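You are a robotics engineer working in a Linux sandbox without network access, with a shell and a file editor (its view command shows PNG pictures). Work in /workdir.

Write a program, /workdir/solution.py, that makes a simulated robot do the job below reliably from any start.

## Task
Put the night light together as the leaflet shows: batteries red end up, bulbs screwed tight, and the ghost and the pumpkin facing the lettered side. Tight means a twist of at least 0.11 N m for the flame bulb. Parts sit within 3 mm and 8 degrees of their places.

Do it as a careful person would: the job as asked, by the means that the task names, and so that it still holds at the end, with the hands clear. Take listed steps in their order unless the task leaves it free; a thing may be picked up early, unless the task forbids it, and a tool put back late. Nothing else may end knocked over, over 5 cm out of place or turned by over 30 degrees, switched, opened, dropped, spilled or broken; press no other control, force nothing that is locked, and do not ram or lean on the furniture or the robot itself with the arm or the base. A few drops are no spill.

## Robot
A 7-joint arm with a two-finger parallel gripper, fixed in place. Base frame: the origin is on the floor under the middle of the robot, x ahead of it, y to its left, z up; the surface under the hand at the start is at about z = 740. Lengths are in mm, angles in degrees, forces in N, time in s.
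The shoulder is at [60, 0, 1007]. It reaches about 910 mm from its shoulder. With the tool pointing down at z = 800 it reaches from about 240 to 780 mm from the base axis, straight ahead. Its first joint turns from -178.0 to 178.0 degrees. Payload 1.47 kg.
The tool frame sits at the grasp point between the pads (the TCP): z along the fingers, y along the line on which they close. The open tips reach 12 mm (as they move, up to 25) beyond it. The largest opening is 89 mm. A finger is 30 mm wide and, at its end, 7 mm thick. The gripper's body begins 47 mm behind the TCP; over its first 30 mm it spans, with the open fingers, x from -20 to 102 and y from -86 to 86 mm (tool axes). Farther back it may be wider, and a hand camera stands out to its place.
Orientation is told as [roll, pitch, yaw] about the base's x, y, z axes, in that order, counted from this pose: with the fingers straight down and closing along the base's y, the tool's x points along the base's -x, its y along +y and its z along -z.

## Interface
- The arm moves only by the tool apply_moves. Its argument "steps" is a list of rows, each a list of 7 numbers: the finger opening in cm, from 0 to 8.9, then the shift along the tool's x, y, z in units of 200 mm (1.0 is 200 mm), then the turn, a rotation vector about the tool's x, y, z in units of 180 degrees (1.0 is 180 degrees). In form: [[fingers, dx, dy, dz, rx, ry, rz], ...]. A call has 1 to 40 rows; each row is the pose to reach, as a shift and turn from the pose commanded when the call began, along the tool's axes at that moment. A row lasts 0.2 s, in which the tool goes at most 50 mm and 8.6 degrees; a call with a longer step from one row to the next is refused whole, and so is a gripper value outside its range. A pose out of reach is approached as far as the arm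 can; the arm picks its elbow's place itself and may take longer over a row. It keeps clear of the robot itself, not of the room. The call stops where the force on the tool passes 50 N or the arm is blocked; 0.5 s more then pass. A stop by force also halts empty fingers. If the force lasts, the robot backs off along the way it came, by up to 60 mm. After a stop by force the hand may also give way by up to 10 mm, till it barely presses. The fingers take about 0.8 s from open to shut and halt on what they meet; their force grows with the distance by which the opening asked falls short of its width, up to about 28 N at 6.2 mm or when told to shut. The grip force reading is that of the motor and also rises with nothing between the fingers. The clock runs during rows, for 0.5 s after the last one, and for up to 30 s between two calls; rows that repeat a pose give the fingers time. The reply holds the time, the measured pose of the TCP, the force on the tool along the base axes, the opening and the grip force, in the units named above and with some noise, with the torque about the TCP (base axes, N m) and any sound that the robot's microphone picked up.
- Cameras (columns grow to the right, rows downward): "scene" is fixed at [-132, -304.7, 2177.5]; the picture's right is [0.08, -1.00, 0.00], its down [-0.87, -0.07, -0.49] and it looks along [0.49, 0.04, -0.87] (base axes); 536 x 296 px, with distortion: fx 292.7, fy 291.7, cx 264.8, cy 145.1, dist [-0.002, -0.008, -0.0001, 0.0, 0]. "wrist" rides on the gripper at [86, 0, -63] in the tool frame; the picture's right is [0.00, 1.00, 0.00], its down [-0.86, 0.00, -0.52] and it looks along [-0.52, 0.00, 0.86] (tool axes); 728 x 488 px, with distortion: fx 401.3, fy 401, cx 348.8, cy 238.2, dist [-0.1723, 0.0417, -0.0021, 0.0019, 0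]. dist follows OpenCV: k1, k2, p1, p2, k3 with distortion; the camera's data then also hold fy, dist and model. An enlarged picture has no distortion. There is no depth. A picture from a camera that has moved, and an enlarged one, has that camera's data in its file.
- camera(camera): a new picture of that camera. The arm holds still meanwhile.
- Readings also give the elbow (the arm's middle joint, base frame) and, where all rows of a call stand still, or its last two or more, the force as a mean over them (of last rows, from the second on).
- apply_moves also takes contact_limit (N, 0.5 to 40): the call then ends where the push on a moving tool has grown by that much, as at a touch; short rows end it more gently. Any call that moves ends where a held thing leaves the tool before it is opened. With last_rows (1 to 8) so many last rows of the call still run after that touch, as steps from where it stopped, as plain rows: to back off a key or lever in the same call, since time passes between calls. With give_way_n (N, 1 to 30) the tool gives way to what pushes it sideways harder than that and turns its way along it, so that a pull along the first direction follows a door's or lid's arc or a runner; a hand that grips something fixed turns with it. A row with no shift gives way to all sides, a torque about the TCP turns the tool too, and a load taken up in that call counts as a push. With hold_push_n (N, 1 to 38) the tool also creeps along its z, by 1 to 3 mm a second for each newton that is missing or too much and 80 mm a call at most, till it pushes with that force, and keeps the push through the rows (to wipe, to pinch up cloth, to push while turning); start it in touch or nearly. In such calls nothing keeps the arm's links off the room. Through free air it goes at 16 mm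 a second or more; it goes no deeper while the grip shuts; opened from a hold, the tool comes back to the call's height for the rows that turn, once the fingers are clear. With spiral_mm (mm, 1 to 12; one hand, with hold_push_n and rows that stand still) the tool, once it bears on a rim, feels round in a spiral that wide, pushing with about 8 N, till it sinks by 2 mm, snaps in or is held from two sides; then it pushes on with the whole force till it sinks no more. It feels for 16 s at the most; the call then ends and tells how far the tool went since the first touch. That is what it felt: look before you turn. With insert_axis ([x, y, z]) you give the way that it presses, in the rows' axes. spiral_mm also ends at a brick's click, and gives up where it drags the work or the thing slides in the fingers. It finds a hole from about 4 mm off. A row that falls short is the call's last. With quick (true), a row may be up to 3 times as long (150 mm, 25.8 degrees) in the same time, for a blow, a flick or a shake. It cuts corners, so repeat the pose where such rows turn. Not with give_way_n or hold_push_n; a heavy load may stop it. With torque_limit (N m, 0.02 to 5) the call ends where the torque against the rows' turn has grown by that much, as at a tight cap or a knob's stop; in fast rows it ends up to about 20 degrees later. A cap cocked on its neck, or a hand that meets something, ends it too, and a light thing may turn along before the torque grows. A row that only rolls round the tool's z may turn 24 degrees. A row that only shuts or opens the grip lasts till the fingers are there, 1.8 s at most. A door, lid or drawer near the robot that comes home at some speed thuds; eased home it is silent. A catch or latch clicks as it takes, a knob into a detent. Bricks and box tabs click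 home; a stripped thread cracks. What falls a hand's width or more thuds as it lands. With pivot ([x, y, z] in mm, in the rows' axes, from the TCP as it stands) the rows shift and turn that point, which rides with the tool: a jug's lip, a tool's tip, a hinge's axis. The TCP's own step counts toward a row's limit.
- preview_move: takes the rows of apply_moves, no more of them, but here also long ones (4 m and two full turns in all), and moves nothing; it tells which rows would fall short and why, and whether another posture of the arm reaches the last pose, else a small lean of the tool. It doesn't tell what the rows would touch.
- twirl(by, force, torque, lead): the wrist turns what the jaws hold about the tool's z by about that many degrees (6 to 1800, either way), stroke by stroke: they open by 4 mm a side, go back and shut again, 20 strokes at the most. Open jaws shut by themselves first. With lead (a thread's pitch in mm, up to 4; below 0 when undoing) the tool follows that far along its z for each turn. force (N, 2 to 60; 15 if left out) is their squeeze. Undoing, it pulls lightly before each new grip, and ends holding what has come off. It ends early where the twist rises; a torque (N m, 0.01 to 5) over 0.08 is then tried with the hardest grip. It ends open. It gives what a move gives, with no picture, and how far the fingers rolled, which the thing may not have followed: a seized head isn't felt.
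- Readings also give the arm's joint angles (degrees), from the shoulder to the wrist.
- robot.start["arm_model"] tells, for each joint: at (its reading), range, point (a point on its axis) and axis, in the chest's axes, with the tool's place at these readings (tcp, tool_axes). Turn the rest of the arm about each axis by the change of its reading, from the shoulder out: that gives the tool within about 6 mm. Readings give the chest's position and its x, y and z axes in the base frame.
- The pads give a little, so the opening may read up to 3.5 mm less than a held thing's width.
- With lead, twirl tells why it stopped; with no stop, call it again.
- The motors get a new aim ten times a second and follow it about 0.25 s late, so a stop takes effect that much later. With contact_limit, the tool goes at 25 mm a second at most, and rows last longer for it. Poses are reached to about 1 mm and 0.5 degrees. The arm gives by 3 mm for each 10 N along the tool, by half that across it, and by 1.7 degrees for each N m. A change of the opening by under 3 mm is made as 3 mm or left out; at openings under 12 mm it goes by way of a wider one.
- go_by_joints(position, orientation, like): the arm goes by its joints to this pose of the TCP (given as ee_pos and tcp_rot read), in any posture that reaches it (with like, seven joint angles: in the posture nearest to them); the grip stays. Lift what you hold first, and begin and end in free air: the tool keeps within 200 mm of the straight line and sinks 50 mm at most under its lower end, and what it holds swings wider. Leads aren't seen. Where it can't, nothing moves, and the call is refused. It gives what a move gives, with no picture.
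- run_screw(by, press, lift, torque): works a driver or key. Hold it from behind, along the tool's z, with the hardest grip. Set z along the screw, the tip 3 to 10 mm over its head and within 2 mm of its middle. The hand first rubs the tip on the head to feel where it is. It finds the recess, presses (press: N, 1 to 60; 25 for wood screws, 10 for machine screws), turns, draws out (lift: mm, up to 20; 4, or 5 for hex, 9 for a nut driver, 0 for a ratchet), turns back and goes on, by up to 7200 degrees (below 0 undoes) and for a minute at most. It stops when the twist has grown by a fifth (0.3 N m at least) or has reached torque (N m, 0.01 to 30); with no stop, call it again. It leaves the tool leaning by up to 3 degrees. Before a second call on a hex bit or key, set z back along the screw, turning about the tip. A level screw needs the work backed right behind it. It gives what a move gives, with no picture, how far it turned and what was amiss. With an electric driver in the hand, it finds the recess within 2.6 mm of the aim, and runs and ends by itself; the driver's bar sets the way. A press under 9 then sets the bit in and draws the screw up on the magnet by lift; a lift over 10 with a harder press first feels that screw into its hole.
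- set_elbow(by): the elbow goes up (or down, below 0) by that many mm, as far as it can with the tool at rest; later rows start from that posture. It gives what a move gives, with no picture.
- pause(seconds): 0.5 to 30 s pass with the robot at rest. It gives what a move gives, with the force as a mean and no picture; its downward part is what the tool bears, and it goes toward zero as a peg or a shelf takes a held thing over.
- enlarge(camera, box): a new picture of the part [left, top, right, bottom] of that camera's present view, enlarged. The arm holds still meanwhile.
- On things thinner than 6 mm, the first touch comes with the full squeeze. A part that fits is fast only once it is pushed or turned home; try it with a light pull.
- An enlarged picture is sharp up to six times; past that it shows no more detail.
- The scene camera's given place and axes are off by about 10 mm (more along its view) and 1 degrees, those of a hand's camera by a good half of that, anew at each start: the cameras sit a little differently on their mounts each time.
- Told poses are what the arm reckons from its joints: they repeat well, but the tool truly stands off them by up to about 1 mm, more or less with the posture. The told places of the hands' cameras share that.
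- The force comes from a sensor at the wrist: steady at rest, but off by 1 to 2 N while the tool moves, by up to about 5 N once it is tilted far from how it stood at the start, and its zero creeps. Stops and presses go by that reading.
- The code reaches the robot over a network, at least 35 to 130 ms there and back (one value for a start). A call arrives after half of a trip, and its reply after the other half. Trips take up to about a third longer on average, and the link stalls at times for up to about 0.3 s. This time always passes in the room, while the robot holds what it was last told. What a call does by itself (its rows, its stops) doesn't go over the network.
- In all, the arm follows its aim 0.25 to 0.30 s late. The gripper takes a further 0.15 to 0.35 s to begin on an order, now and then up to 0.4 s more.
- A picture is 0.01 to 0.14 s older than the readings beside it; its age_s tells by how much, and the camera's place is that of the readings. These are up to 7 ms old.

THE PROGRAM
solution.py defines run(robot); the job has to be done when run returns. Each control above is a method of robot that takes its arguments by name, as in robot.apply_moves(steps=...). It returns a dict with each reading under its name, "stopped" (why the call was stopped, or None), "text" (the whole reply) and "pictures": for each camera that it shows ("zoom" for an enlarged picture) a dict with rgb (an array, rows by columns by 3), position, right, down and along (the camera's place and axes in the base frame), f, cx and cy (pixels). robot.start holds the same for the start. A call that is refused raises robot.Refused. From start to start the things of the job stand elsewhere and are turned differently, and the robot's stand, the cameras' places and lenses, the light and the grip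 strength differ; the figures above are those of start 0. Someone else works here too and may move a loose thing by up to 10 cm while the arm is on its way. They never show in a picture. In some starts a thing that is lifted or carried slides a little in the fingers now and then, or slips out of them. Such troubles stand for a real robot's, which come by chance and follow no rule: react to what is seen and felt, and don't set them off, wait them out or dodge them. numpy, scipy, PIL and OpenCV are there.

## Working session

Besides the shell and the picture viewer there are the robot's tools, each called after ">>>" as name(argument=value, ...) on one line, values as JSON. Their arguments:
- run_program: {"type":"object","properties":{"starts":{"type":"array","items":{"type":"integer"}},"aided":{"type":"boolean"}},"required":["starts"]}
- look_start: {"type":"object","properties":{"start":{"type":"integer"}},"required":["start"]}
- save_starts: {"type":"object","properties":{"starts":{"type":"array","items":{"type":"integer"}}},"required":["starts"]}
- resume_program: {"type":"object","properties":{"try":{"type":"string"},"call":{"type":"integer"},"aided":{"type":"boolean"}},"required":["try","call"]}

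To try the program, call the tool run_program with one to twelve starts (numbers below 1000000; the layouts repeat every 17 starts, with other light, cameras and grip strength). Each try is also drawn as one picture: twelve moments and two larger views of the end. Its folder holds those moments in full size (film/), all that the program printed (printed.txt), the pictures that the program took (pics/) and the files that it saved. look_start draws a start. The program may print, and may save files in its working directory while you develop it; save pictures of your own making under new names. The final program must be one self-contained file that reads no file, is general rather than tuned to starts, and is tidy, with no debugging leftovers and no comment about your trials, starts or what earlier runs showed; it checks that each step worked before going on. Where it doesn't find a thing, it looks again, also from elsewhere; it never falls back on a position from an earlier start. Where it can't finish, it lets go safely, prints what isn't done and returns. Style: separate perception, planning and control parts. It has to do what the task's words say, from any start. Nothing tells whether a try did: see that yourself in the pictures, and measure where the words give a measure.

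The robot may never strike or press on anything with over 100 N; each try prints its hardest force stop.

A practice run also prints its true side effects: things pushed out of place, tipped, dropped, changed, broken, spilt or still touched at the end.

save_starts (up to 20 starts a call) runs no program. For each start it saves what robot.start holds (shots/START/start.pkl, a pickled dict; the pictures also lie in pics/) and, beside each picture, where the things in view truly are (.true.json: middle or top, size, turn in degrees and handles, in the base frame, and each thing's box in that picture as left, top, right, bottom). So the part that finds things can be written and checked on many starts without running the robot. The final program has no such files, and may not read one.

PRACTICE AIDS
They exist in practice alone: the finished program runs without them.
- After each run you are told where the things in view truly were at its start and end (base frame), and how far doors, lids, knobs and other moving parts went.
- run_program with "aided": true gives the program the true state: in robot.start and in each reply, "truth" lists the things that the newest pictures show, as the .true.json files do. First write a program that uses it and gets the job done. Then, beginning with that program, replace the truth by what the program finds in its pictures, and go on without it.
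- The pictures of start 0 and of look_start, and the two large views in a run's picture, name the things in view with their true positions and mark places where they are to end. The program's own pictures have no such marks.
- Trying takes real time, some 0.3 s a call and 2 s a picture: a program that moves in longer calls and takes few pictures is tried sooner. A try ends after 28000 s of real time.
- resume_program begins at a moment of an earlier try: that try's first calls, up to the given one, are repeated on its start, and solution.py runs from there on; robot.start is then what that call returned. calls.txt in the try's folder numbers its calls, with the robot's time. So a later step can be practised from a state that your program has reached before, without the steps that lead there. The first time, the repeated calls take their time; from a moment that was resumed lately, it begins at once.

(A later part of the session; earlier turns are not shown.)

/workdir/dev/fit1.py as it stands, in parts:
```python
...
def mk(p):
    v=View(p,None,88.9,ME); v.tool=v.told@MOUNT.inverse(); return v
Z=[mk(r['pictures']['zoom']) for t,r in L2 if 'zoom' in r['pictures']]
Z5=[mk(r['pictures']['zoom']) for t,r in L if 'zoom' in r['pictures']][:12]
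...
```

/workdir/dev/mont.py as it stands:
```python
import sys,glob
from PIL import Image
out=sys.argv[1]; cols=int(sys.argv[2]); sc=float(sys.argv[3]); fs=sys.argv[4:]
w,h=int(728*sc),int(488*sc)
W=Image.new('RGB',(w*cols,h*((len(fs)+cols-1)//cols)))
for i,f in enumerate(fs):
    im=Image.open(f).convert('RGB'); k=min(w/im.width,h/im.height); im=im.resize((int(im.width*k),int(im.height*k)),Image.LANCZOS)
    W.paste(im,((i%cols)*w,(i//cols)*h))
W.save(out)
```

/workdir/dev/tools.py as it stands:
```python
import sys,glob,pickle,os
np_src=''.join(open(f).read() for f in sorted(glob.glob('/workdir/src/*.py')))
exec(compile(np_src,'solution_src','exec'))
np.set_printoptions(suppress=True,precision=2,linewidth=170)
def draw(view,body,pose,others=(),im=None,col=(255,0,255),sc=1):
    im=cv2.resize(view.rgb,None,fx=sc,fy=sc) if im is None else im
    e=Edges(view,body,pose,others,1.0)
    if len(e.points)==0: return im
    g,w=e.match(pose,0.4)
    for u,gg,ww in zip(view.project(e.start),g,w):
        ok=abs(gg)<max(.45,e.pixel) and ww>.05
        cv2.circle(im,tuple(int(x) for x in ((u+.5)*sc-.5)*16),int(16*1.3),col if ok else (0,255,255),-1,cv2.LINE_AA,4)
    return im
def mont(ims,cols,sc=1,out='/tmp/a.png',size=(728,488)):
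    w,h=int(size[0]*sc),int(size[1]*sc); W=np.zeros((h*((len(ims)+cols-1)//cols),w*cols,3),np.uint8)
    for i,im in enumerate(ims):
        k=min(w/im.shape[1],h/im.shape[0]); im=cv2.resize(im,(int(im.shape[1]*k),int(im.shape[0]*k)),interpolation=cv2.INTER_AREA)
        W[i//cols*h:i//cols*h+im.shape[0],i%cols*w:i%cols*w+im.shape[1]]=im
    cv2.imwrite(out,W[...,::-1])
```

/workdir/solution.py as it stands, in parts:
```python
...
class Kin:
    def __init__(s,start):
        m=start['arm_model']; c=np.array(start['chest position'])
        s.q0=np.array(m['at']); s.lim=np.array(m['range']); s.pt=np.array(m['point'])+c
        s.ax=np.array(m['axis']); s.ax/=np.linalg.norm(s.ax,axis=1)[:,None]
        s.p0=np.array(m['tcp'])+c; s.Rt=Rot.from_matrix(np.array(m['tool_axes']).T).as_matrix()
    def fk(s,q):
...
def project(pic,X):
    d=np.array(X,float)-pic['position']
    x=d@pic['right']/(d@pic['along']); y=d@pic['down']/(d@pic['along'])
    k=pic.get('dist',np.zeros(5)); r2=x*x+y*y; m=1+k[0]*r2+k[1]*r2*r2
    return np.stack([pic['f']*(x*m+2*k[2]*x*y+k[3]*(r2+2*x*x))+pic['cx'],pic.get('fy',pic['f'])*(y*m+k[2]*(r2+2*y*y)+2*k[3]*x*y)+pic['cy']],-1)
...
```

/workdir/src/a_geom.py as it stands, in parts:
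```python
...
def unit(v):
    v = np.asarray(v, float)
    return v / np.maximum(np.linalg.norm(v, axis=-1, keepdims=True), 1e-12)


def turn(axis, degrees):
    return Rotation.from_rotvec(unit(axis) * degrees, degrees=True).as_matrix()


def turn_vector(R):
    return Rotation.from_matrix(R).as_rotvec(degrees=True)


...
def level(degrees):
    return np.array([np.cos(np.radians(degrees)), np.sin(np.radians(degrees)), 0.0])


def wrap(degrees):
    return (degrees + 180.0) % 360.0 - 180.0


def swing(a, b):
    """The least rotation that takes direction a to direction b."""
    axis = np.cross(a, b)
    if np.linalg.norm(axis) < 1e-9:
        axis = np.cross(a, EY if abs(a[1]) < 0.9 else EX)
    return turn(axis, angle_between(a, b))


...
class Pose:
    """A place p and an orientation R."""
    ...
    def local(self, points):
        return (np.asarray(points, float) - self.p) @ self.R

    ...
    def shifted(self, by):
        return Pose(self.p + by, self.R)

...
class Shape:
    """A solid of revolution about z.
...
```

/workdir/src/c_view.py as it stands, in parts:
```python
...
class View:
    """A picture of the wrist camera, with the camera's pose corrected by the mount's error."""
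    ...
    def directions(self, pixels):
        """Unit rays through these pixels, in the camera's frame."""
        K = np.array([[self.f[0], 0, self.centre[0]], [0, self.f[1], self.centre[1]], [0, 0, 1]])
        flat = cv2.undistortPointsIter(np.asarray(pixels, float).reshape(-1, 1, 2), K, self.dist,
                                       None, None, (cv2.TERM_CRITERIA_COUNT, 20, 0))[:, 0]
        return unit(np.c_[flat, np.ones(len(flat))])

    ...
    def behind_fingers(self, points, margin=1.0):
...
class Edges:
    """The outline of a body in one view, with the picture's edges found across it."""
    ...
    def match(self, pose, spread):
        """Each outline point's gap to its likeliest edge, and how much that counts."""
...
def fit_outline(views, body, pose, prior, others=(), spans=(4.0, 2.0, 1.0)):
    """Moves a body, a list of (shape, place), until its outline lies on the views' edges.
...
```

View /tmp/a.png

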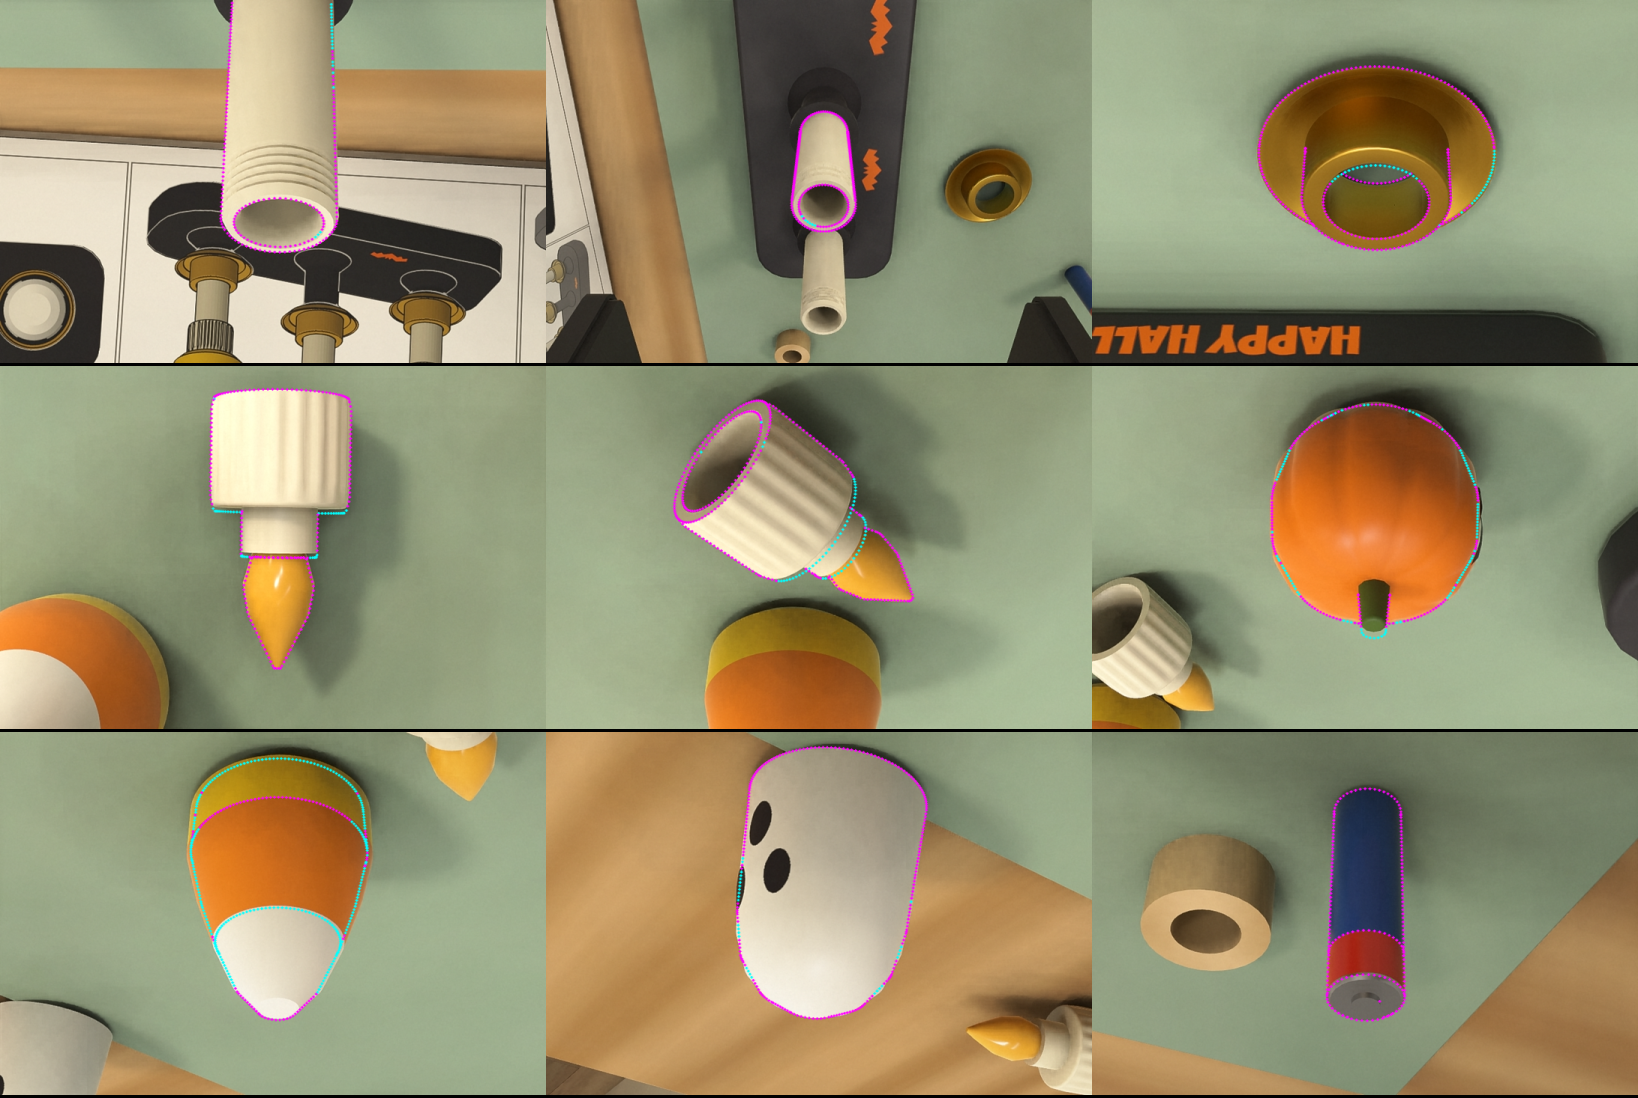

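```bash
cd /workdir; python3 - <<'EOF'
from PIL import Image
import glob
a=Image.open(sorted(glob.glob('runs/005_start9/pics/*zoom.png'))[-1])
fs=sorted(glob.glob('runs/005_start9/film/*.png')); print(fs, Image.open(fs[0]).size, a.size)
W=Image.new('RGB',(1500,900)); W.paste(a.resize((750,412)),(0,0))
for k,i in enumerate((3,6,11)):
    b=Image.open(fs[i]); b=b.resize((750,int(750*b.height/b.width))); W.paste(b,(((k+1)%2)*750,((k+1)//2)*440))
W.save('/tmp/a.png')
EOF
```

```text
['runs/005_start9/film/00_0s.png', 'runs/005_start9/film/01_5s.png', 'runs/005_start9/film/02_11s.png', 'runs/005_start9/film/03_17s.png', 'runs/005_start9/film/04_24s.png', 'runs/005_start9/film/05_29s.png', 'runs/005_start9/film/06_29s.png', 'runs/005_start9/film/07_34s.png', 'runs/005_start9/film/08_40s.png', 'runs/005_start9/film/09_46s.png', 'runs/005_start9/film/10_51s.png', 'runs/005_start9/film/11_54s.png'] (640, 400) (536, 294)
```

View /tmp/a.png

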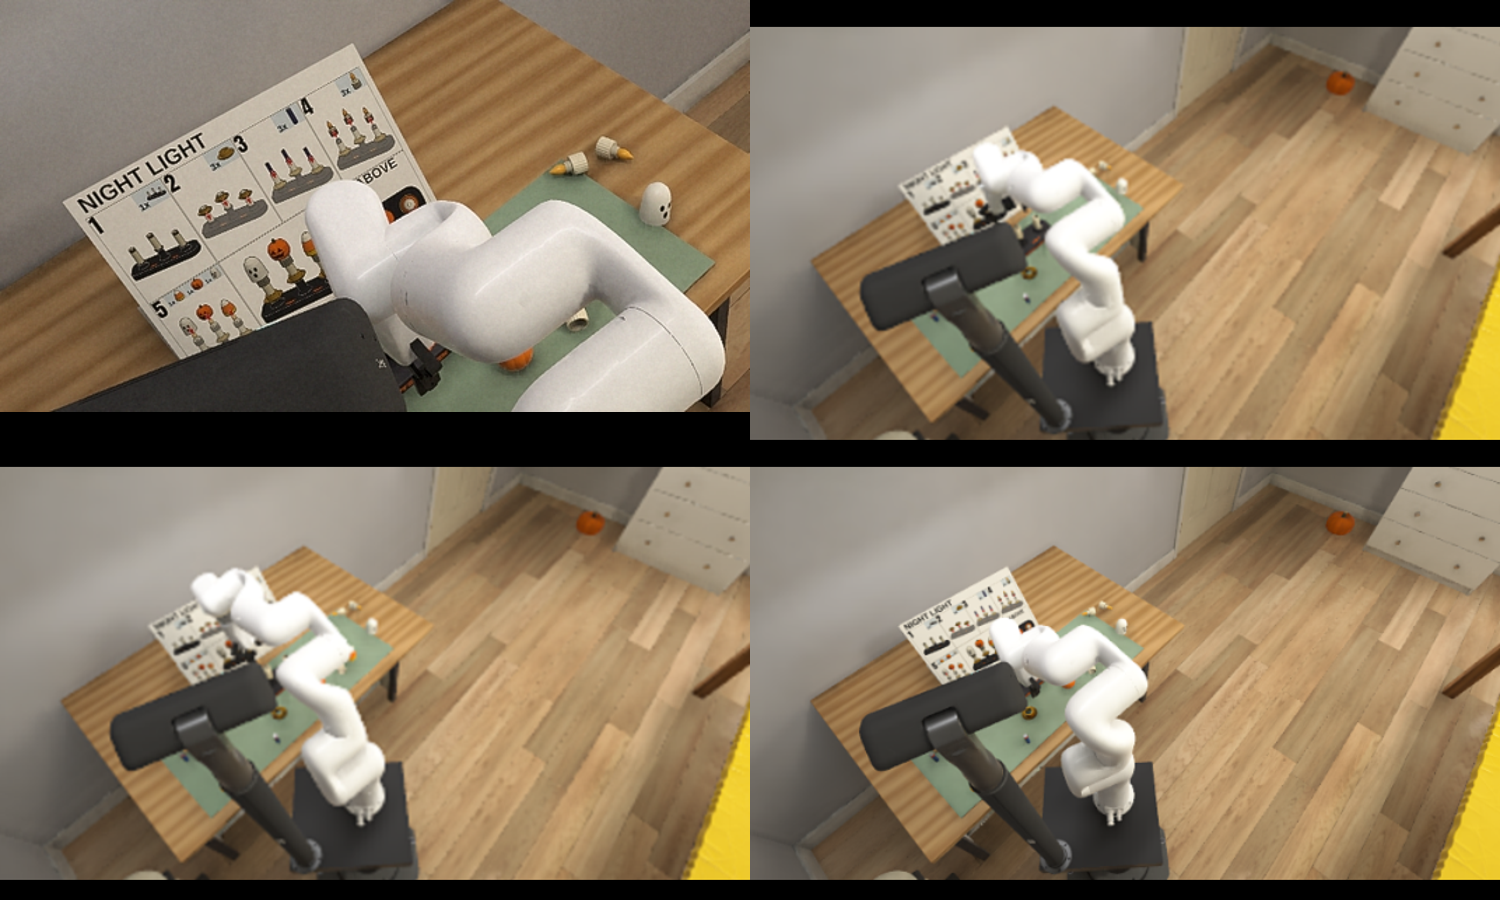

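```bash
cd /workdir && cat > src/f_kin.py <<'EOF'
# =============================================================================
# Planning
# =============================================================================

class ArmModel:
    """Kinematics of the arm, for many poses at once."""

    def __init__(self, start):
        model, chest = start["arm_model"], np.array(start["chest position"])
        self.home = np.array(model["at"], float)
        self.limits = np.array(model["range"], float)
        self.points = np.array(model["point"]) + chest
        self.axes = unit(model["axis"])
        self.tool = Pose(np.array(model["tcp"]) + chest,
                         Rotation.from_matrix(np.array(model["tool_axes"]).T).as_matrix())
        self.shoulder = self.points[0]

    def forward(self, Q):
        """Tool places and orientations, and each joint's point and axis."""
        R, t = np.tile(np.eye(3), (len(Q), 1, 1)), np.zeros((len(Q), 3))
        points, axes = [], []
        for point, axis, angle in zip(self.points, self.axes, np.radians(Q - self.home).T):
            points.append(R @ point + t)
            axes.append(R @ axis)
            K = np.cross(np.eye(3), axis)
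            R = R @ (np.eye(3) + np.sin(angle)[:, None, None] * K
                     + (1 - np.cos(angle))[:, None, None] * (K @ K))
            t = points[-1] - R @ point
        return R @ self.tool.p + t, R @ self.tool.R, np.stack(points, 1), np.stack(axes, 1)

    def solve(self, poses):
        """Elbow-up joint angles for these poses, and how much each strains the arm.

        The strain is infinite where the pose is out of reach.
        """
        p, R = np.array([x.p for x in poses]), np.array([x.R for x in poses])
        out = p - 247 * R[:, :, 2] - self.shoulder
        Q = np.tile([0.0, 10, 0, 100, 0, 60, 0], (len(p), 1))
        Q[:, 0] = np.degrees(np.arctan2(out[:, 1], out[:, 0]))
        spin = np.swapaxes(self.forward(Q)[1], 1, 2) @ R
        Q[:, 6] = np.degrees(np.arctan2(spin[:, 1, 0] - spin[:, 0, 1],
                                        spin[:, 0, 0] + spin[:, 1, 1]))
        low, high = self.limits[:, 0] + 6, self.limits[:, 1] - 6
        low[3], low[6], high[6] = 30, -720, 720
        for i in range(45):
            tip, frame, points, axes = self.forward(Q)
            error = np.c_[p - tip, 200 * Rotation.from_matrix(
                R @ np.swapaxes(frame, 1, 2)).as_rotvec()]
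            J = np.concatenate([np.cross(axes, tip[:, None] - points), 200 * axes], 2)
            inverse = J @ np.linalg.inv(np.swapaxes(J, 1, 2) @ J + 100 * np.eye(6))
            relax = -np.radians(Q) * [0, 0, 0.4, 0, 0.1, 0, 0] * (i < 33)
            wanted = error - np.einsum("nji,nj->ni", J, relax)
            step = np.degrees(relax + np.einsum("nij,nj->ni", inverse, wanted))
            step *= 15 / np.maximum(np.abs(step).max(axis=1, keepdims=True), 15)
            Q = np.clip(Q + step, low, high)
        Q[:, 6] = wrap(Q[:, 6])
        strain = (np.maximum(48 - Q[:, 3], 0) / 12 + np.maximum(Q[:, 3] - 150, 0) / 12
                  + np.maximum(np.abs(Q[:, 6]) - 140, 0) / 20
                  + np.maximum(np.abs(Q[:, 4]) - 45, 0) / 30 + np.maximum(12 - Q[:, 5], 0) / 40)
        missed = (np.linalg.norm(error, axis=1) > 1) | (np.abs(Q[:, 6]) > high[0] - 3)
        return Q, np.where(missed, np.inf, strain)


EOF
cat > src/k_hand.py <<'EOF'
# =============================================================================
# Control
# =============================================================================

def reported_pose(reply):
    turned = Rotation.from_euler("xyz", reply["tcp_rot"], degrees=True).as_matrix()
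    return Pose(reply["ee_pos"], turned @ TOOL_DOWN)


def between(a, b, t):
    spin = Rotation.from_rotvec(t * turn_vector(a.R.T @ b.R), degrees=True).as_matrix()
    return Pose(a.p + t * (b.p - a.p), a.R @ spin)


class Hand:
    """Moves the tool and the fingers, and takes the pictures."""

    MAX_ROWS = 40

    def __init__(self, robot):
        self.robot, self.reply = robot, robot.start
        self.model = ArmModel(robot.start)
        self.asked_opening = 89.0
        self.mount_error = Pose()

    @property
    def pose(self):
        return reported_pose(self.reply)

    @property
    def joints(self):
        return np.array(self.reply["joint angles"], float)

    @property
    def opening(self):
        return float(self.reply["opening"])

    @property
    def force(self):
        return np.array(self.reply["ft_force"], float)

    def send(self, poses, **options):
        """One call through these poses. Returns why it stopped, or None."""
        base = self.pose
        rows = [[self.asked_opening / 10, *(base.local(pose.p) / 200),
                 *(turn_vector(base.R.T @ pose.R) / 180)] for pose in poses]
        self.reply = self.robot.apply_moves(steps=np.array(rows).tolist(), **options)
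        return self.reply["stopped"]

    def move(self, *waypoints, step=35.0, **options):
        """Goes straight from waypoint to waypoint. Returns why it stopped, or None."""
        poses = [self.pose]
        for goal in waypoints:
            start = poses[-1]
            count = int(np.ceil(max(np.linalg.norm(goal.p - start.p) / step, 1e-6,
                                    np.linalg.norm(turn_vector(start.R.T @ goal.R)) / 7.5)))
            poses += [between(start, goal, (i + 1) / count) for i in range(count)]
        poses = poses[1:]
        while poses:
            base = self.pose.R
            count = 1
            while (count < min(len(poses), self.MAX_ROWS)
                   and np.linalg.norm(turn_vector(base.T @ poses[count].R)) < 100):
                count += 1
            stopped = self.send(poses[:count], **options)
            if stopped:
                return stopped
            poses = poses[count:]
        return None

    def set_fingers(self, opening):
        self.asked_opening = float(np.clip(opening, 0, 89))
        return self.send([self.pose] * 2)

    def go_by_joints(self, pose, joints):
        orientation = Rotation.from_matrix(pose.R @ TOOL_DOWN.T).as_euler("xyz", degrees=True)
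        try:
            self.reply = self.robot.go_by_joints(position=pose.p.tolist(),
                                                 orientation=orientation.tolist(),
                                                 like=joints.tolist())
        except self.robot.Refused as refusal:
            return str(refusal)
        return self.reply["stopped"]

    def look(self):
        picture = self.robot.camera(camera="wrist")["pictures"]["wrist"]
        return View(picture, self.pose, self.opening, self.mount_error)

    def present_view(self):
        """The camera's geometry as it stands now, without a new picture."""
        first = self.robot.start
        view = View(first["pictures"]["wrist"], self.pose, self.opening, self.mount_error)
        view.camera = self.pose @ reported_pose(first).inverse() @ view.camera
        return view

    def look_at(self, points):
        """An enlarged picture that takes in these points."""
        view = self.present_view()
        pixels = np.clip(view.project(points), 0, view.size)
        low, high = pixels.min(axis=0), pixels.max(axis=0)
        half = view.size / 2 * np.clip(((high - low) / view.size).max(), 1 / 6, 1)
        middle = np.clip((low + high) / 2, half, view.size - half)
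        box = np.r_[middle - half, middle + half].round().astype(int).tolist()
        picture = self.robot.enlarge(camera="wrist", box=box)["pictures"]["zoom"]
        return View(picture, self.pose, self.opening, self.mount_error)


EOF
cat > dev/xlib.py <<'EOF'
import pickle
np.set_printoptions(suppress=True,precision=2,linewidth=170)
LOG=[]
def keep(tag,v,**k):
    v._contrast=None
    LOG.append((tag,{a:(b.__dict__ if isinstance(b,Pose) else b) for a,b in v.__dict__.items()},k)); return v
def dump(): pickle.dump(LOG,open('log.pkl','wb'))
def show(H,t=''):
    l=H.reply
    print(t,'t',l['clock'],l['ee_pos'],l['tcp_rot'],'F',l['ft_force'],'T',l['ft_torque'],'op',l['opening'],l['grasp_force'],'STOP' if l['stopped'] else '',l['stopped'] or '',{k:v for k,v in l.items() if k not in ('clock','ee_pos','tcp_rot','ft_force','ft_torque','opening','grasp_force','stopped','text','truth','pictures','joint angles','elbow','chest position','chest axes',"joints allow a turn about the tool's z of")} or '')
def down(yaw,phi=0): return turn(UP,yaw)@turn(EY,-phi)@TOOL_DOWN
def fly(H,pose,z=960):
    a=H.pose; hi=Pose([*pose.p[:2],max(z,pose.p[2])],pose.R)
    if a.p[2]<z: H.move(Pose([*a.p[:2],z],a.R))
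    Q,s=H.model.solve([hi])
    if not np.isfinite(s[0]): print('no ik',hi.p); return False
    r=H.go_by_joints(hi,Q[0])
    if r: print('gbj',r); return False
    if hi.p[2]>pose.p[2]: H.move(pose)
    return True
def cube(c,r): return np.array(c)+r*np.array([[i,j,k] for i in(-1,1) for j in(-1,1) for k in(-1,1)])
MOUNT=Pose([86,0,-63],Rotation.from_euler('xyz',[-31.14,0,90],degrees=True).as_matrix())
def viewpose(X,az,el,dist):
    a=np.cos(np.radians(el))*level(az)-np.sin(np.radians(el))*UP; r=level(az+90)
    return Pose(np.array(X)-dist*a,np.array([r,np.cross(a,r),a]).T)@MOUNT.inverse()
def scene(H,X,size=45):
    p=H.robot.start['pictures']['scene']; d=np.array(X)-p['position']; u=p['f']*(d@p['right'])/(d@p['along'])+p['cx']; v=p['f']*(d@p['down'])/(d@p['along'])+p['cy']
    H.robot.enlarge(camera='scene',box=[int(u-size*1.8),int(v-size),int(u+size*1.8),int(v+size)])
def truth(H,name): return [(t['centre'],t['yaw'],t['tilt']) for t in H.reply['truth'] if name in t['name']]
EOF
cat > dev/mk.sh <<'EOF'
#!/bin/bash
cd /workdir; cat src/*.py dev/xlib.py "$@" > solution.py; python3 -m py_compile solution.py
EOF
chmod +x dev/mk.sh
cat > dev/e4.py <<'EOF'
def run(robot):
    H=Hand(robot)
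    S=np.array([548,-240,850.])
    def orbit(tag,X,r,L):
        for az,el,d in L:
            if fly(H,viewpose(X,az,el,d),1000): keep(tag,H.look()); keep(tag+'_z',H.look_at(cube(X,r)))
    orbit('stand',S-[0,0,20],50,[(5,45,260),(40,55,260),(80,60,260),(130,65,260),(-75,60,260),(-120,65,260)])
    for tag,X,r,L in (('collar',[378,-41,755],24,[(20,36,230),(70,60,200),(-150,85,200)]),('pumpkin',[384,-325,774],26,[(90,33,240),(150,45,230),(-70,35,240),(-150,85,200)]),
        ('corn',[498,-460,777],26,[(-70,35,240),(100,45,230),(-150,80,200)]),('ghost',[481,-575,776],26,[(-75,38,240),(-20,38,240),(-150,60,220)]),('battery',[377,191,771],20,[(60,36,220),(-60,45,200),(180,70,200)]),('bulb',[335,-424,761],24,[(-140,60,200),(40,50,200),(130,80,200)])):
        for az,el,d in L:
            if fly(H,viewpose(X,az,el,d),1000): keep(tag+'_z',H.look_at(cube(X,r)))
    fly(H,Pose([400,150,950],down(90)));scene(H,[400,150,1020],75)
    fly(H,Pose([400,150,950],down(180)));H.set_fingers(30);scene(H,[400,150,1020],75)
    fly(H,Pose([400,150,950],down(140)));H.set_fingers(89);scene(H,[400,150,1020],75)
    fly(H,Pose([400,150,950],down(50)));H.set_fingers(89);scene(H,[400,150,1020],75)
    dump()
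EOF
dev/mk.sh dev/e4.py
```

```text
(no output)
```

>>> run_program(starts=[10])

```text
start 10: the program ran to its end; ended at 147 s after 114 calls; force stops 0; side effects: none; picture: runs/006_start10/film.png
truly, at the start (base frame, mm): candle stand middle [548.0, -240.0, 809.0], turned 82.0 degrees; drip collar middle [378.0, -41.0, 755.0], turned 62.0 degrees; battery middle [571.0, -14.0, 771.0], turned 82.0 degrees; drip collar middle [447.0, 196.0, 755.0], turned -157.0 degrees; battery middle [377.0, 191.0, 771.0], turned 44.0 degrees; drip collar middle [337.0, 133.0, 755.0], turned 101.0 degrees; battery middle [529.0, 261.0, 771.0], turned 11.0 degrees; ghost shade middle [481.0, -575.0, 776.0], turned -148.0 degrees; pumpkin shade middle [384.0, -325.0, 774.0], turned 0.0 degrees; candy corn shade middle [498.0, -460.0, 777.0], turned -16.0 degrees; flame bulb middle [338.0, -239.0, 761.0], turned -148.0 degrees; flame bulb middle [416.0, -577.0, 761.0], turned -99.0 degrees; flame bulb middle [335.0, -424.0, 761.0], turned -140.0 degrees
truly, at the end (base frame, mm): candle stand middle [548.0, -240.0, 809.0], turned 82.0 degrees; drip collar middle [378.0, -41.0, 755.0], turned 62.0 degrees; battery middle [571.0, -14.0, 771.0], turned 82.0 degrees; drip collar middle [447.0, 196.0, 755.0], turned -157.0 degrees; battery middle [377.0, 191.0, 771.0], turned 44.0 degrees; drip collar middle [337.0, 133.0, 755.0], turned 101.0 degrees; battery middle [529.0, 261.0, 771.0], turned 11.0 degrees; ghost shade middle [481.0, -575.0, 776.0], turned -148.0 degrees; pumpkin shade middle [384.0, -325.0, 774.0], turned 0.0 degrees; candy corn shade middle [498.0, -460.0, 777.0], turned -16.0 degrees; flame bulb middle [338.0, -239.0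, 761.0], turned -148.0 degrees; flame bulb middle [416.0, -577.0, 761.0], turned -99.0 degrees; flame bulb middle [335.0, -424.0, 761.0], turned -140.0 degrees; lamp board middle [452.0, -165.0, 751.0], turned -90.0 degrees
gbj it found no way there; nothing moved
no ik [ 509.12 -523.07 1000.  ]
no ik [ 502.88 -562.36 1000.  ]
```

```bash
cd /workdir; F=(runs/006_start10/pics/*zoom.png); echo ${#F[@]}; python3 dev/mont.py /tmp/a.png 2 1 ${F[@]: -4}; cat >> dev/tools.py <<'EOF'
def load(run):
    out=[]
    for tag,d,k in pickle.load(open(glob.glob(f'/workdir/runs/{run}*/log.pkl')[0],'rb')):
        v=View.__new__(View); v.__dict__={a:(Pose(b['p'],b['R']) if isinstance(b,dict) and 'R' in b else b) for a,b in d.items()}; out.append((tag,v,k))
    return out
EOF
```

```text
26
```

View /tmp/a.png

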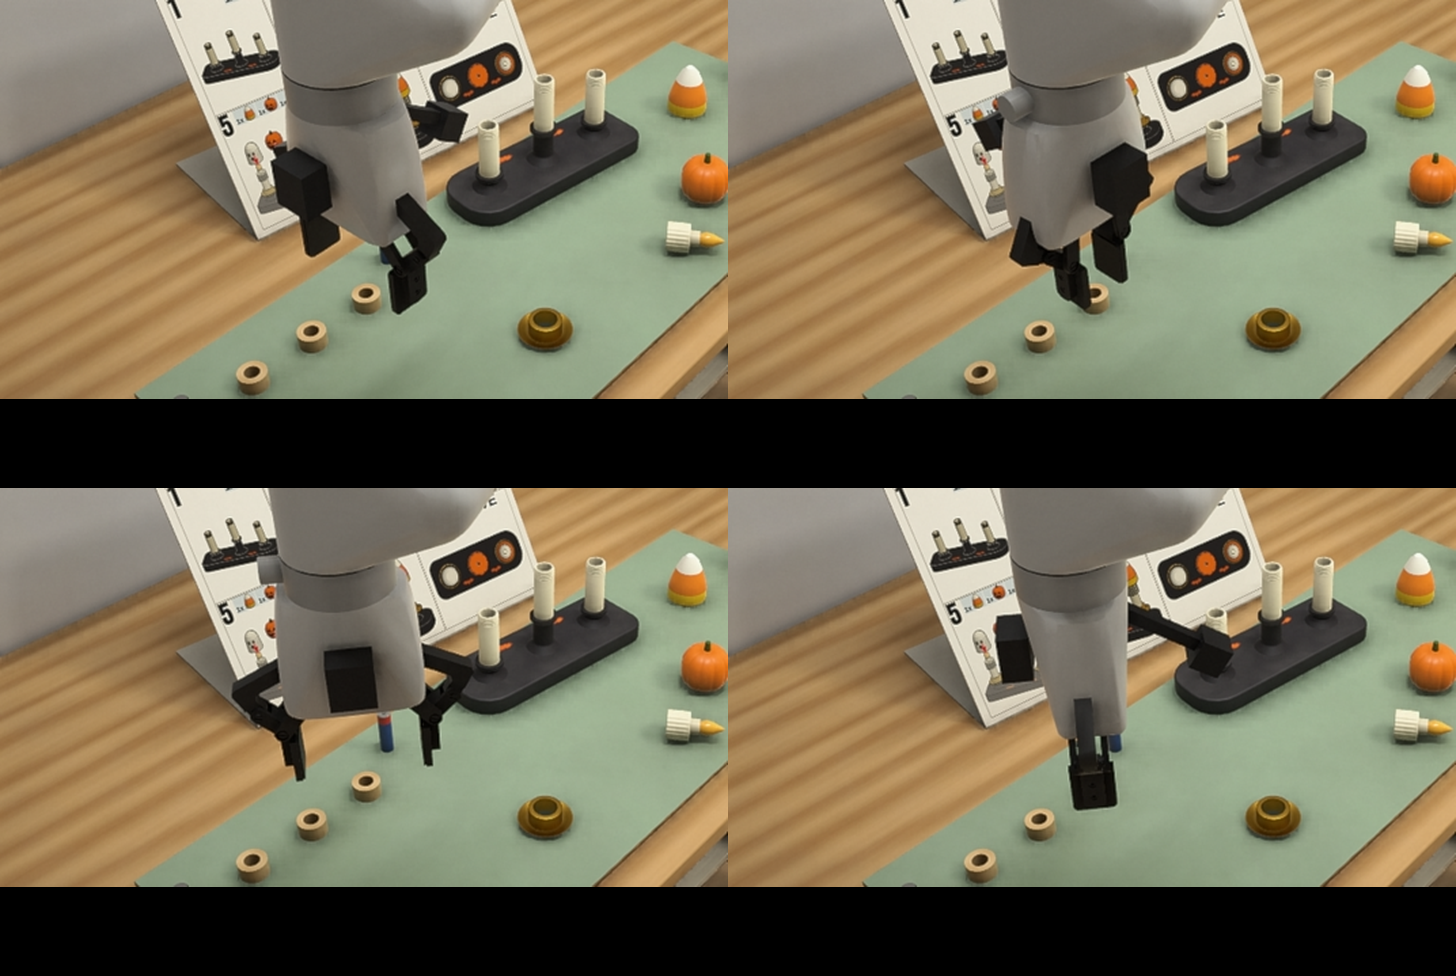

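```bash
cd /workdir && cat > src/e_calib.py <<'EOF'
def matched_rays(views):
    """For each pair of views, the rays (in their cameras' frames) to features seen in both."""
    sift, matcher, features = cv2.SIFT_create(900, contrastThreshold=0.015), cv2.BFMatcher(), []
    for view in views:
        keys, looks = sift.detectAndCompute(cv2.cvtColor(view.rgb, cv2.COLOR_RGB2GRAY), None)
        if len(keys) > 20:
            rays = view.directions(np.array([key.pt for key in keys]) - 0.25)
            free = ~view.behind_fingers(view.camera(400 * rays), margin=4.0)
            features.append((view, rays[free], looks[free]))
    for i, (a, rays_a, looks_a) in enumerate(features):
        for b, rays_b, looks_b in features[:i]:
            pairs = [(m.queryIdx, m.trainIdx) for m, n in matcher.knnMatch(looks_a, looks_b, k=2)
                     if m.distance < 0.7 * n.distance]
            if len(pairs) > 10 and np.linalg.norm(a.eye - b.eye) > 20:
                yield a, b, rays_a[[m for m, _ in pairs]], rays_b[[n for _, n in pairs]]


def calibrate(views):
    """The camera's true pose in its told frame: the one at which matched rays meet."""
    pairs = list(matched_rays(views))

    def mount(x):
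        return Pose(x[:3], Rotation.from_rotvec(x[3:], degrees=True).as_matrix())

    def pixel_gaps(x):
        error, gaps = mount(x), [np.zeros(0)]
        for a, b, rays_a, rays_b in pairs:
            first, second = a.told @ error, b.told @ error
            base, rays_b = unit(second.p - first.p), rays_b @ second.R.T
            normal_a, normal_b = np.cross(base, rays_a @ first.R.T), np.cross(base, rays_b)
            gaps.append(a.f[0] * np.sum(normal_a * rays_b, axis=1)
                        / np.sqrt(np.sum(normal_a ** 2 + normal_b ** 2, axis=1)))
        return np.concatenate(gaps)

    x = np.zeros(6)
    for scale in (4.0, 1.5, 0.5):
        keep = np.abs(pixel_gaps(x)) < 6 * scale
        x = least_squares(lambda x: np.r_[pixel_gaps(x)[keep], x / [10, 10, 10, 1, 1, 1]], x,
                          loss="cauchy", f_scale=scale, x_scale="jac").x
    return mount(x)


EOF
cat > dev/fit2.py <<'EOF'
exec(open('/workdir/dev/tools.py').read())
import time
L=load('006'); t=time.time()
ME=calibrate([v for t,v,k in L if t=='stand']); print(ME.p,turn_vector(ME.R),time.time()-t)
for t,v,k in L: v.camera=v.told@ME
D={}
for t,v,k in L: D.setdefault(t,[]).append(v)
exec(open('/workdir/dev/fit1.py').read().split("if __name__")[0].split('\n',1)[1])
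ME9=calibrate([mk(r['pictures']['wrist']) for t,r in L[1:] if 'wrist' in r['pictures'] and t[0]!='g']); print(ME9.p,turn_vector(ME9.R))
for v in Z+Z5: v.camera=v.told@ME9
def rows(sh): return [[*c,p]+([True] if r else []) for c,p,r in zip(sh.corners.tolist(),sh.paints,sh.rims)]
def refine(kind,insts,tie=(),fixed=(),sig=1.0):
    """insts: list of [views,pose,prior]; alternates pose and profile"""
    R=rows(SHAPES[kind]); C0=np.array([r[:2] for r in R],float); n=len(R)
    for it,sp in enumerate((2,1.5,1,.7,.5,.4,.3,.3,.3,.3)):
        sh=Shape(*R); b=[(sh,Pose())]; N=2*n+6*len(insts); H=np.eye(N)*1e-3; g=np.zeros(N)
        for j,I in enumerate(insts):
            if it==0: I[1],q=fit_outline(I[0],b,I[1],I[2],spans=(4,2))
            pose=I[1]; sl=slice(2*n+6*j,2*n+6*j+6)
            nud=lambda d:pose.turned(Rotation.from_rotvec(d[3:]).as_matrix(),pose.p).shifted(d[:3])
            m=I[2](pose); J=np.stack([(I[2](nud(d))-m)/1e-4 for d in 1e-4*np.eye(6)],1); H[sl,sl]+=J.T@J; g[sl]-=J.T@m
            for v in I[0]:
                e=Edges(v,b,pose,(),3*sp); gaps,w=e.match(pose,sp); w=w/.3**2
                rh=np.c_[np.hypot(*e.points[:,:2].T),e.points[:,2]]; d=rh[:,None]-sh.corners; t=np.clip((d*sh.bands).sum(-1)/(sh.bands**2).sum(-1),0,1)
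                k=np.linalg.norm(d-t[...,None]*sh.bands,axis=-1).argmin(1); t=t[np.arange(len(k)),k]
                al=e.across@pose.R; dr=(al[:,:2]*unit(e.points[:,:2])).sum(1); dh=al[:,2]
                J=np.zeros((len(k),N)); ii=np.arange(len(k))
                for kk,ww in ((k,1-t),((k+1)%n,t)): J[ii,2*kk]+=ww*dr; J[ii,2*kk+1]+=ww*dh
                J[:,sl]=np.c_[e.across,np.cross(e.start-pose.p,e.across)]
                H+=J.T@(J*w[:,None]); g+=J.T@(w*gaps)
        C=sh.corners.ravel(); W=np.full(2*n,1/sig**2); W[0::2][C0[:,0]==0]=1e8; W[1::2][C0[:,1]==0]=1e8
        for i,c in fixed: W[2*i+c]=1e8
        H[:2*n,:2*n]+=np.diag(W); g[:2*n]+=W*(C0.ravel()-C)
        for i in range(n):
            for c in (0,1):
                if C0[i,c]==C0[(i+1)%n,c]:
                    a=np.zeros(N); a[2*i+c]=1; a[2*((i+1)%n)+c]=-1; H+=1e6*np.outer(a,a); g-=1e6*a*(a[:2*n]@C)
        d=np.linalg.solve(H,g)
        for i in range(n): R[i][0]=round(R[i][0]+d[2*i],2); R[i][1]=round(R[i][1]+d[2*i+1],2)
        for j,I in enumerate(insts):
            dd=d[2*n+6*j:][:6]; I[1]=I[1].turned(Rotation.from_rotvec(dd[3:]).as_matrix(),I[1].p).shifted(dd[:3])
    sh=Shape(*R); print(kind,[tuple(float(x) for x in r[:2]) for r in R]); ims=[]
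    for I in insts:
        p,q=fit_outline(I[0],[(sh,Pose())],I[1],I[2],spans=(1,)); print('  ',p.p,p.axis,round(q,2),'single',[ (fit_outline([v],[(sh,Pose())],p,I[2],spans=(1.5,1))[0].p-p.p).round(1).tolist() for v in I[0][:5]])
        ims+=[draw(v,[(sh,Pose())],p) for v in I[0][:2]]
    return ims
if __name__=='__main__':
  upz=lambda z:(lambda p:np.r_[p.axis[:2]*2000,(p.p[2]-z)/.5])
  ims=[]
  ims+=refine('tube',[[D['stand_z'],Pose([548,-240,873]),up],[Z5[:8]+Z[1:3],Pose([478.9,311.7,872]),up]])[:1]
  ims+=refine('collar',[[D['collar_z'],Pose([378,-41,746]),up],[Z[3:4],Pose([361,280,745]),upz(745)]])[:2]
  ims+=refine('battery',[[D['battery_z'],Pose([377,191,746]),up],[Z[11:12],Pose([207,568,745]),upz(745)]])[:1]
  ims+=refine('bulb',[[D['bulb_z'],Pose(np.array([335,-424,761.5])-30*level(-140),swing(UP,level(-140))),free],[Z[6:9],Pose(np.array([548,66,761])-31*level(15),swing(UP,level(15))),free]])[:1]
  ims+=refine('pumpkin',[[D['pumpkin_z'],Pose([384,-325,746]),upz(746)],[Z[4:6],Pose([477,148,745]),upz(745)]],sig=2)[:3]
  ims+=refine('corn',[[D['corn_z'],Pose([498,-460,746]),upz(746)],[Z[9:10],Pose([599,28,745]),upz(745)]])[:2]
  ims+=refine('ghost',[[D['ghost_z'],Pose([481,-575,746]),upz(746)],[Z[10:11],Pose([727,-61,744],swing(UP,[.1,-.12,.99])),free]])[:2]
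  mont(ims,4,.55)
EOF
time python3 dev/fit2.py
```

```text
[ 2.66 -0.44 -2.8 ] [ 0.35 -0.2   0.05] 1.4494271278381348
[-0.13  2.18  1.42] [-0.03 -0.42 -0.32]
tube [(-0.0, -61.78), (11.23, -61.78), (11.23, -2.27), (10.05, 0.0), (8.63, -0.0), (8.63, -46.0), (-0.0, -46.0)]
   [ 548.69 -239.2   870.73] [ 0. -0.  1.] 0.94 single [[1.6, 0.2, -1.2], [0.9, 0.9, -1.6], [0.0, 1.0, -1.5], [-0.7, 0.2, -1.6], [0.4, -0.8, -1.5]]
   [478.67 311.77 872.05] [0. 0. 1.] 0.97 single [[0.3, -0.2, 0.3], [-0.0, -0.2, 0.2], [-0.2, -0.0, 0.4], [0.3, -0.1, 0.2], [0.3, -0.1, -0.1]]
collar [(11.74, 0.0), (22.0, 0.0), (26.95, 3.7), (26.95, 4.06), (22.0, 1.55), (16.43, 1.55), (16.43, 16.38), (15.5, 16.97), (11.74, 16.97)]
   [380.02 -40.76 743.62] [ 0. -0.  1.] 0.73 single [[-0.9, 0.8, -0.4], [-0.0, -0.0, -0.4]]
   [361.74 281.15 746.  ] [-0. -0.  1.] 1.0 single [[0.6, 0.6, -0.9]]
battery [(-0.0, 0.0), (6.32, 0.0), (6.96, 0.71), (6.96, 38.52), (6.96, 47.85), (6.6, 48.71), (2.58, 48.71), (2.58, 50.0), (-0.0, 50.0)]
   [377.38 191.45 744.33] [ 0. -0.  1.] 0.84 single [[-0.2, -0.3, 0.2], [0.3, -0.5, -0.5], [-1.9, -0.3, -7.1]]
   [207.68 567.61 745.13] [ 0. -0.  1.] 1.0 single [[0.0, 0.0, -0.0]]
bulb [(-0.0, 20.0), (12.62, 20.0), (12.62, 0.0), (15.16, 0.0), (15.47, 1.99), (15.47, 21.15), (14.69, 23.75), (8.48, 23.75), (8.48, 33.93), (6.13, 33.93), (7.94, 40.86), (6.66, 47.96), (0.83, 59.68), (-0.0, 59.68)]
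   [ 358.09 -404.26  759.37] [-0.76 -0.65 -0.  ] 0.87 single [[-0.4, -0.4, -1.2], [0.4, 0.4, -0.6], [0.5, -0.8, -1.0]]
   [518.04  57.58 760.77] [ 0.97  0.25 -0.  ] 1.0 single [[0.1, 0.1, 0.1], [-0.4, 0.2, 0.6], [-0.0, -1.0, 1.0]]
pumpkin [(-0.0, 40.0), (10.0, 40.0), (10.0, 0.0), (18.42, 0.0), (24.72, 8.51), (26.92, 20.36), (25.22, 33.67), (22.1, 39.73), (11.99, 45.94), (3.77, 45.94), (2.93, 55.59), (-0.0, 55.59)]
   [ 384.27 -324.74  745.27] [-0. -0.  1.] 0.61 single [[-0.3, -0.2, 0.4], [0.7, -1.2, 0.6], [0.4, 0.5, 0.3], [1.1, 0.1, 0.7]]
   [476.18 147.99 746.16] [ 0. -0.  1.] 0.84 single [[1.2, -0.2, -1.1], [0.3, 0.6, -1.1]]
corn [(-0.0, 40.0), (10.0, 40.0), (10.0, 0.0), (23.85, 0.0), (23.97, 14.84), (20.36, 29.17), (16.0, 41.25), (10.72, 53.05), (4.0, 60.15), (-0.0, 60.15)]
   [ 498.69 -459.37  746.1 ] [ 0. -0.  1.] 0.85 single [[0.9, -3.0, -1.6], [0.1, 0.1, -0.2]]
   [600.83  26.97 745.22] [-0.  0.  1.] 0.8 single [[0.0, 0.1, 0.0]]
ghost [(-0.0, 40.0), (10.0, 40.0), (10.0, -0.0), (23.26, -0.0), (22.3, 20.2), (20.92, 38.37), (17.19, 49.6), (11.25, 55.81), (5.7, 58.41), (-0.0, 60.0)]
   [ 481.48 -574.13  744.93] [-0. -0.  1.] 1.0 single [[-0.2, 0.8, 0.5], [-0.9, 0.3, 0.7]]
   [723.68 -60.52 745.58] [ 0.12 -0.13  0.98] 1.0 single [[-0.2, 0.0, 0.1]]
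real	0m16.379s
user	0m17.103s
sys	0m1.070s
```

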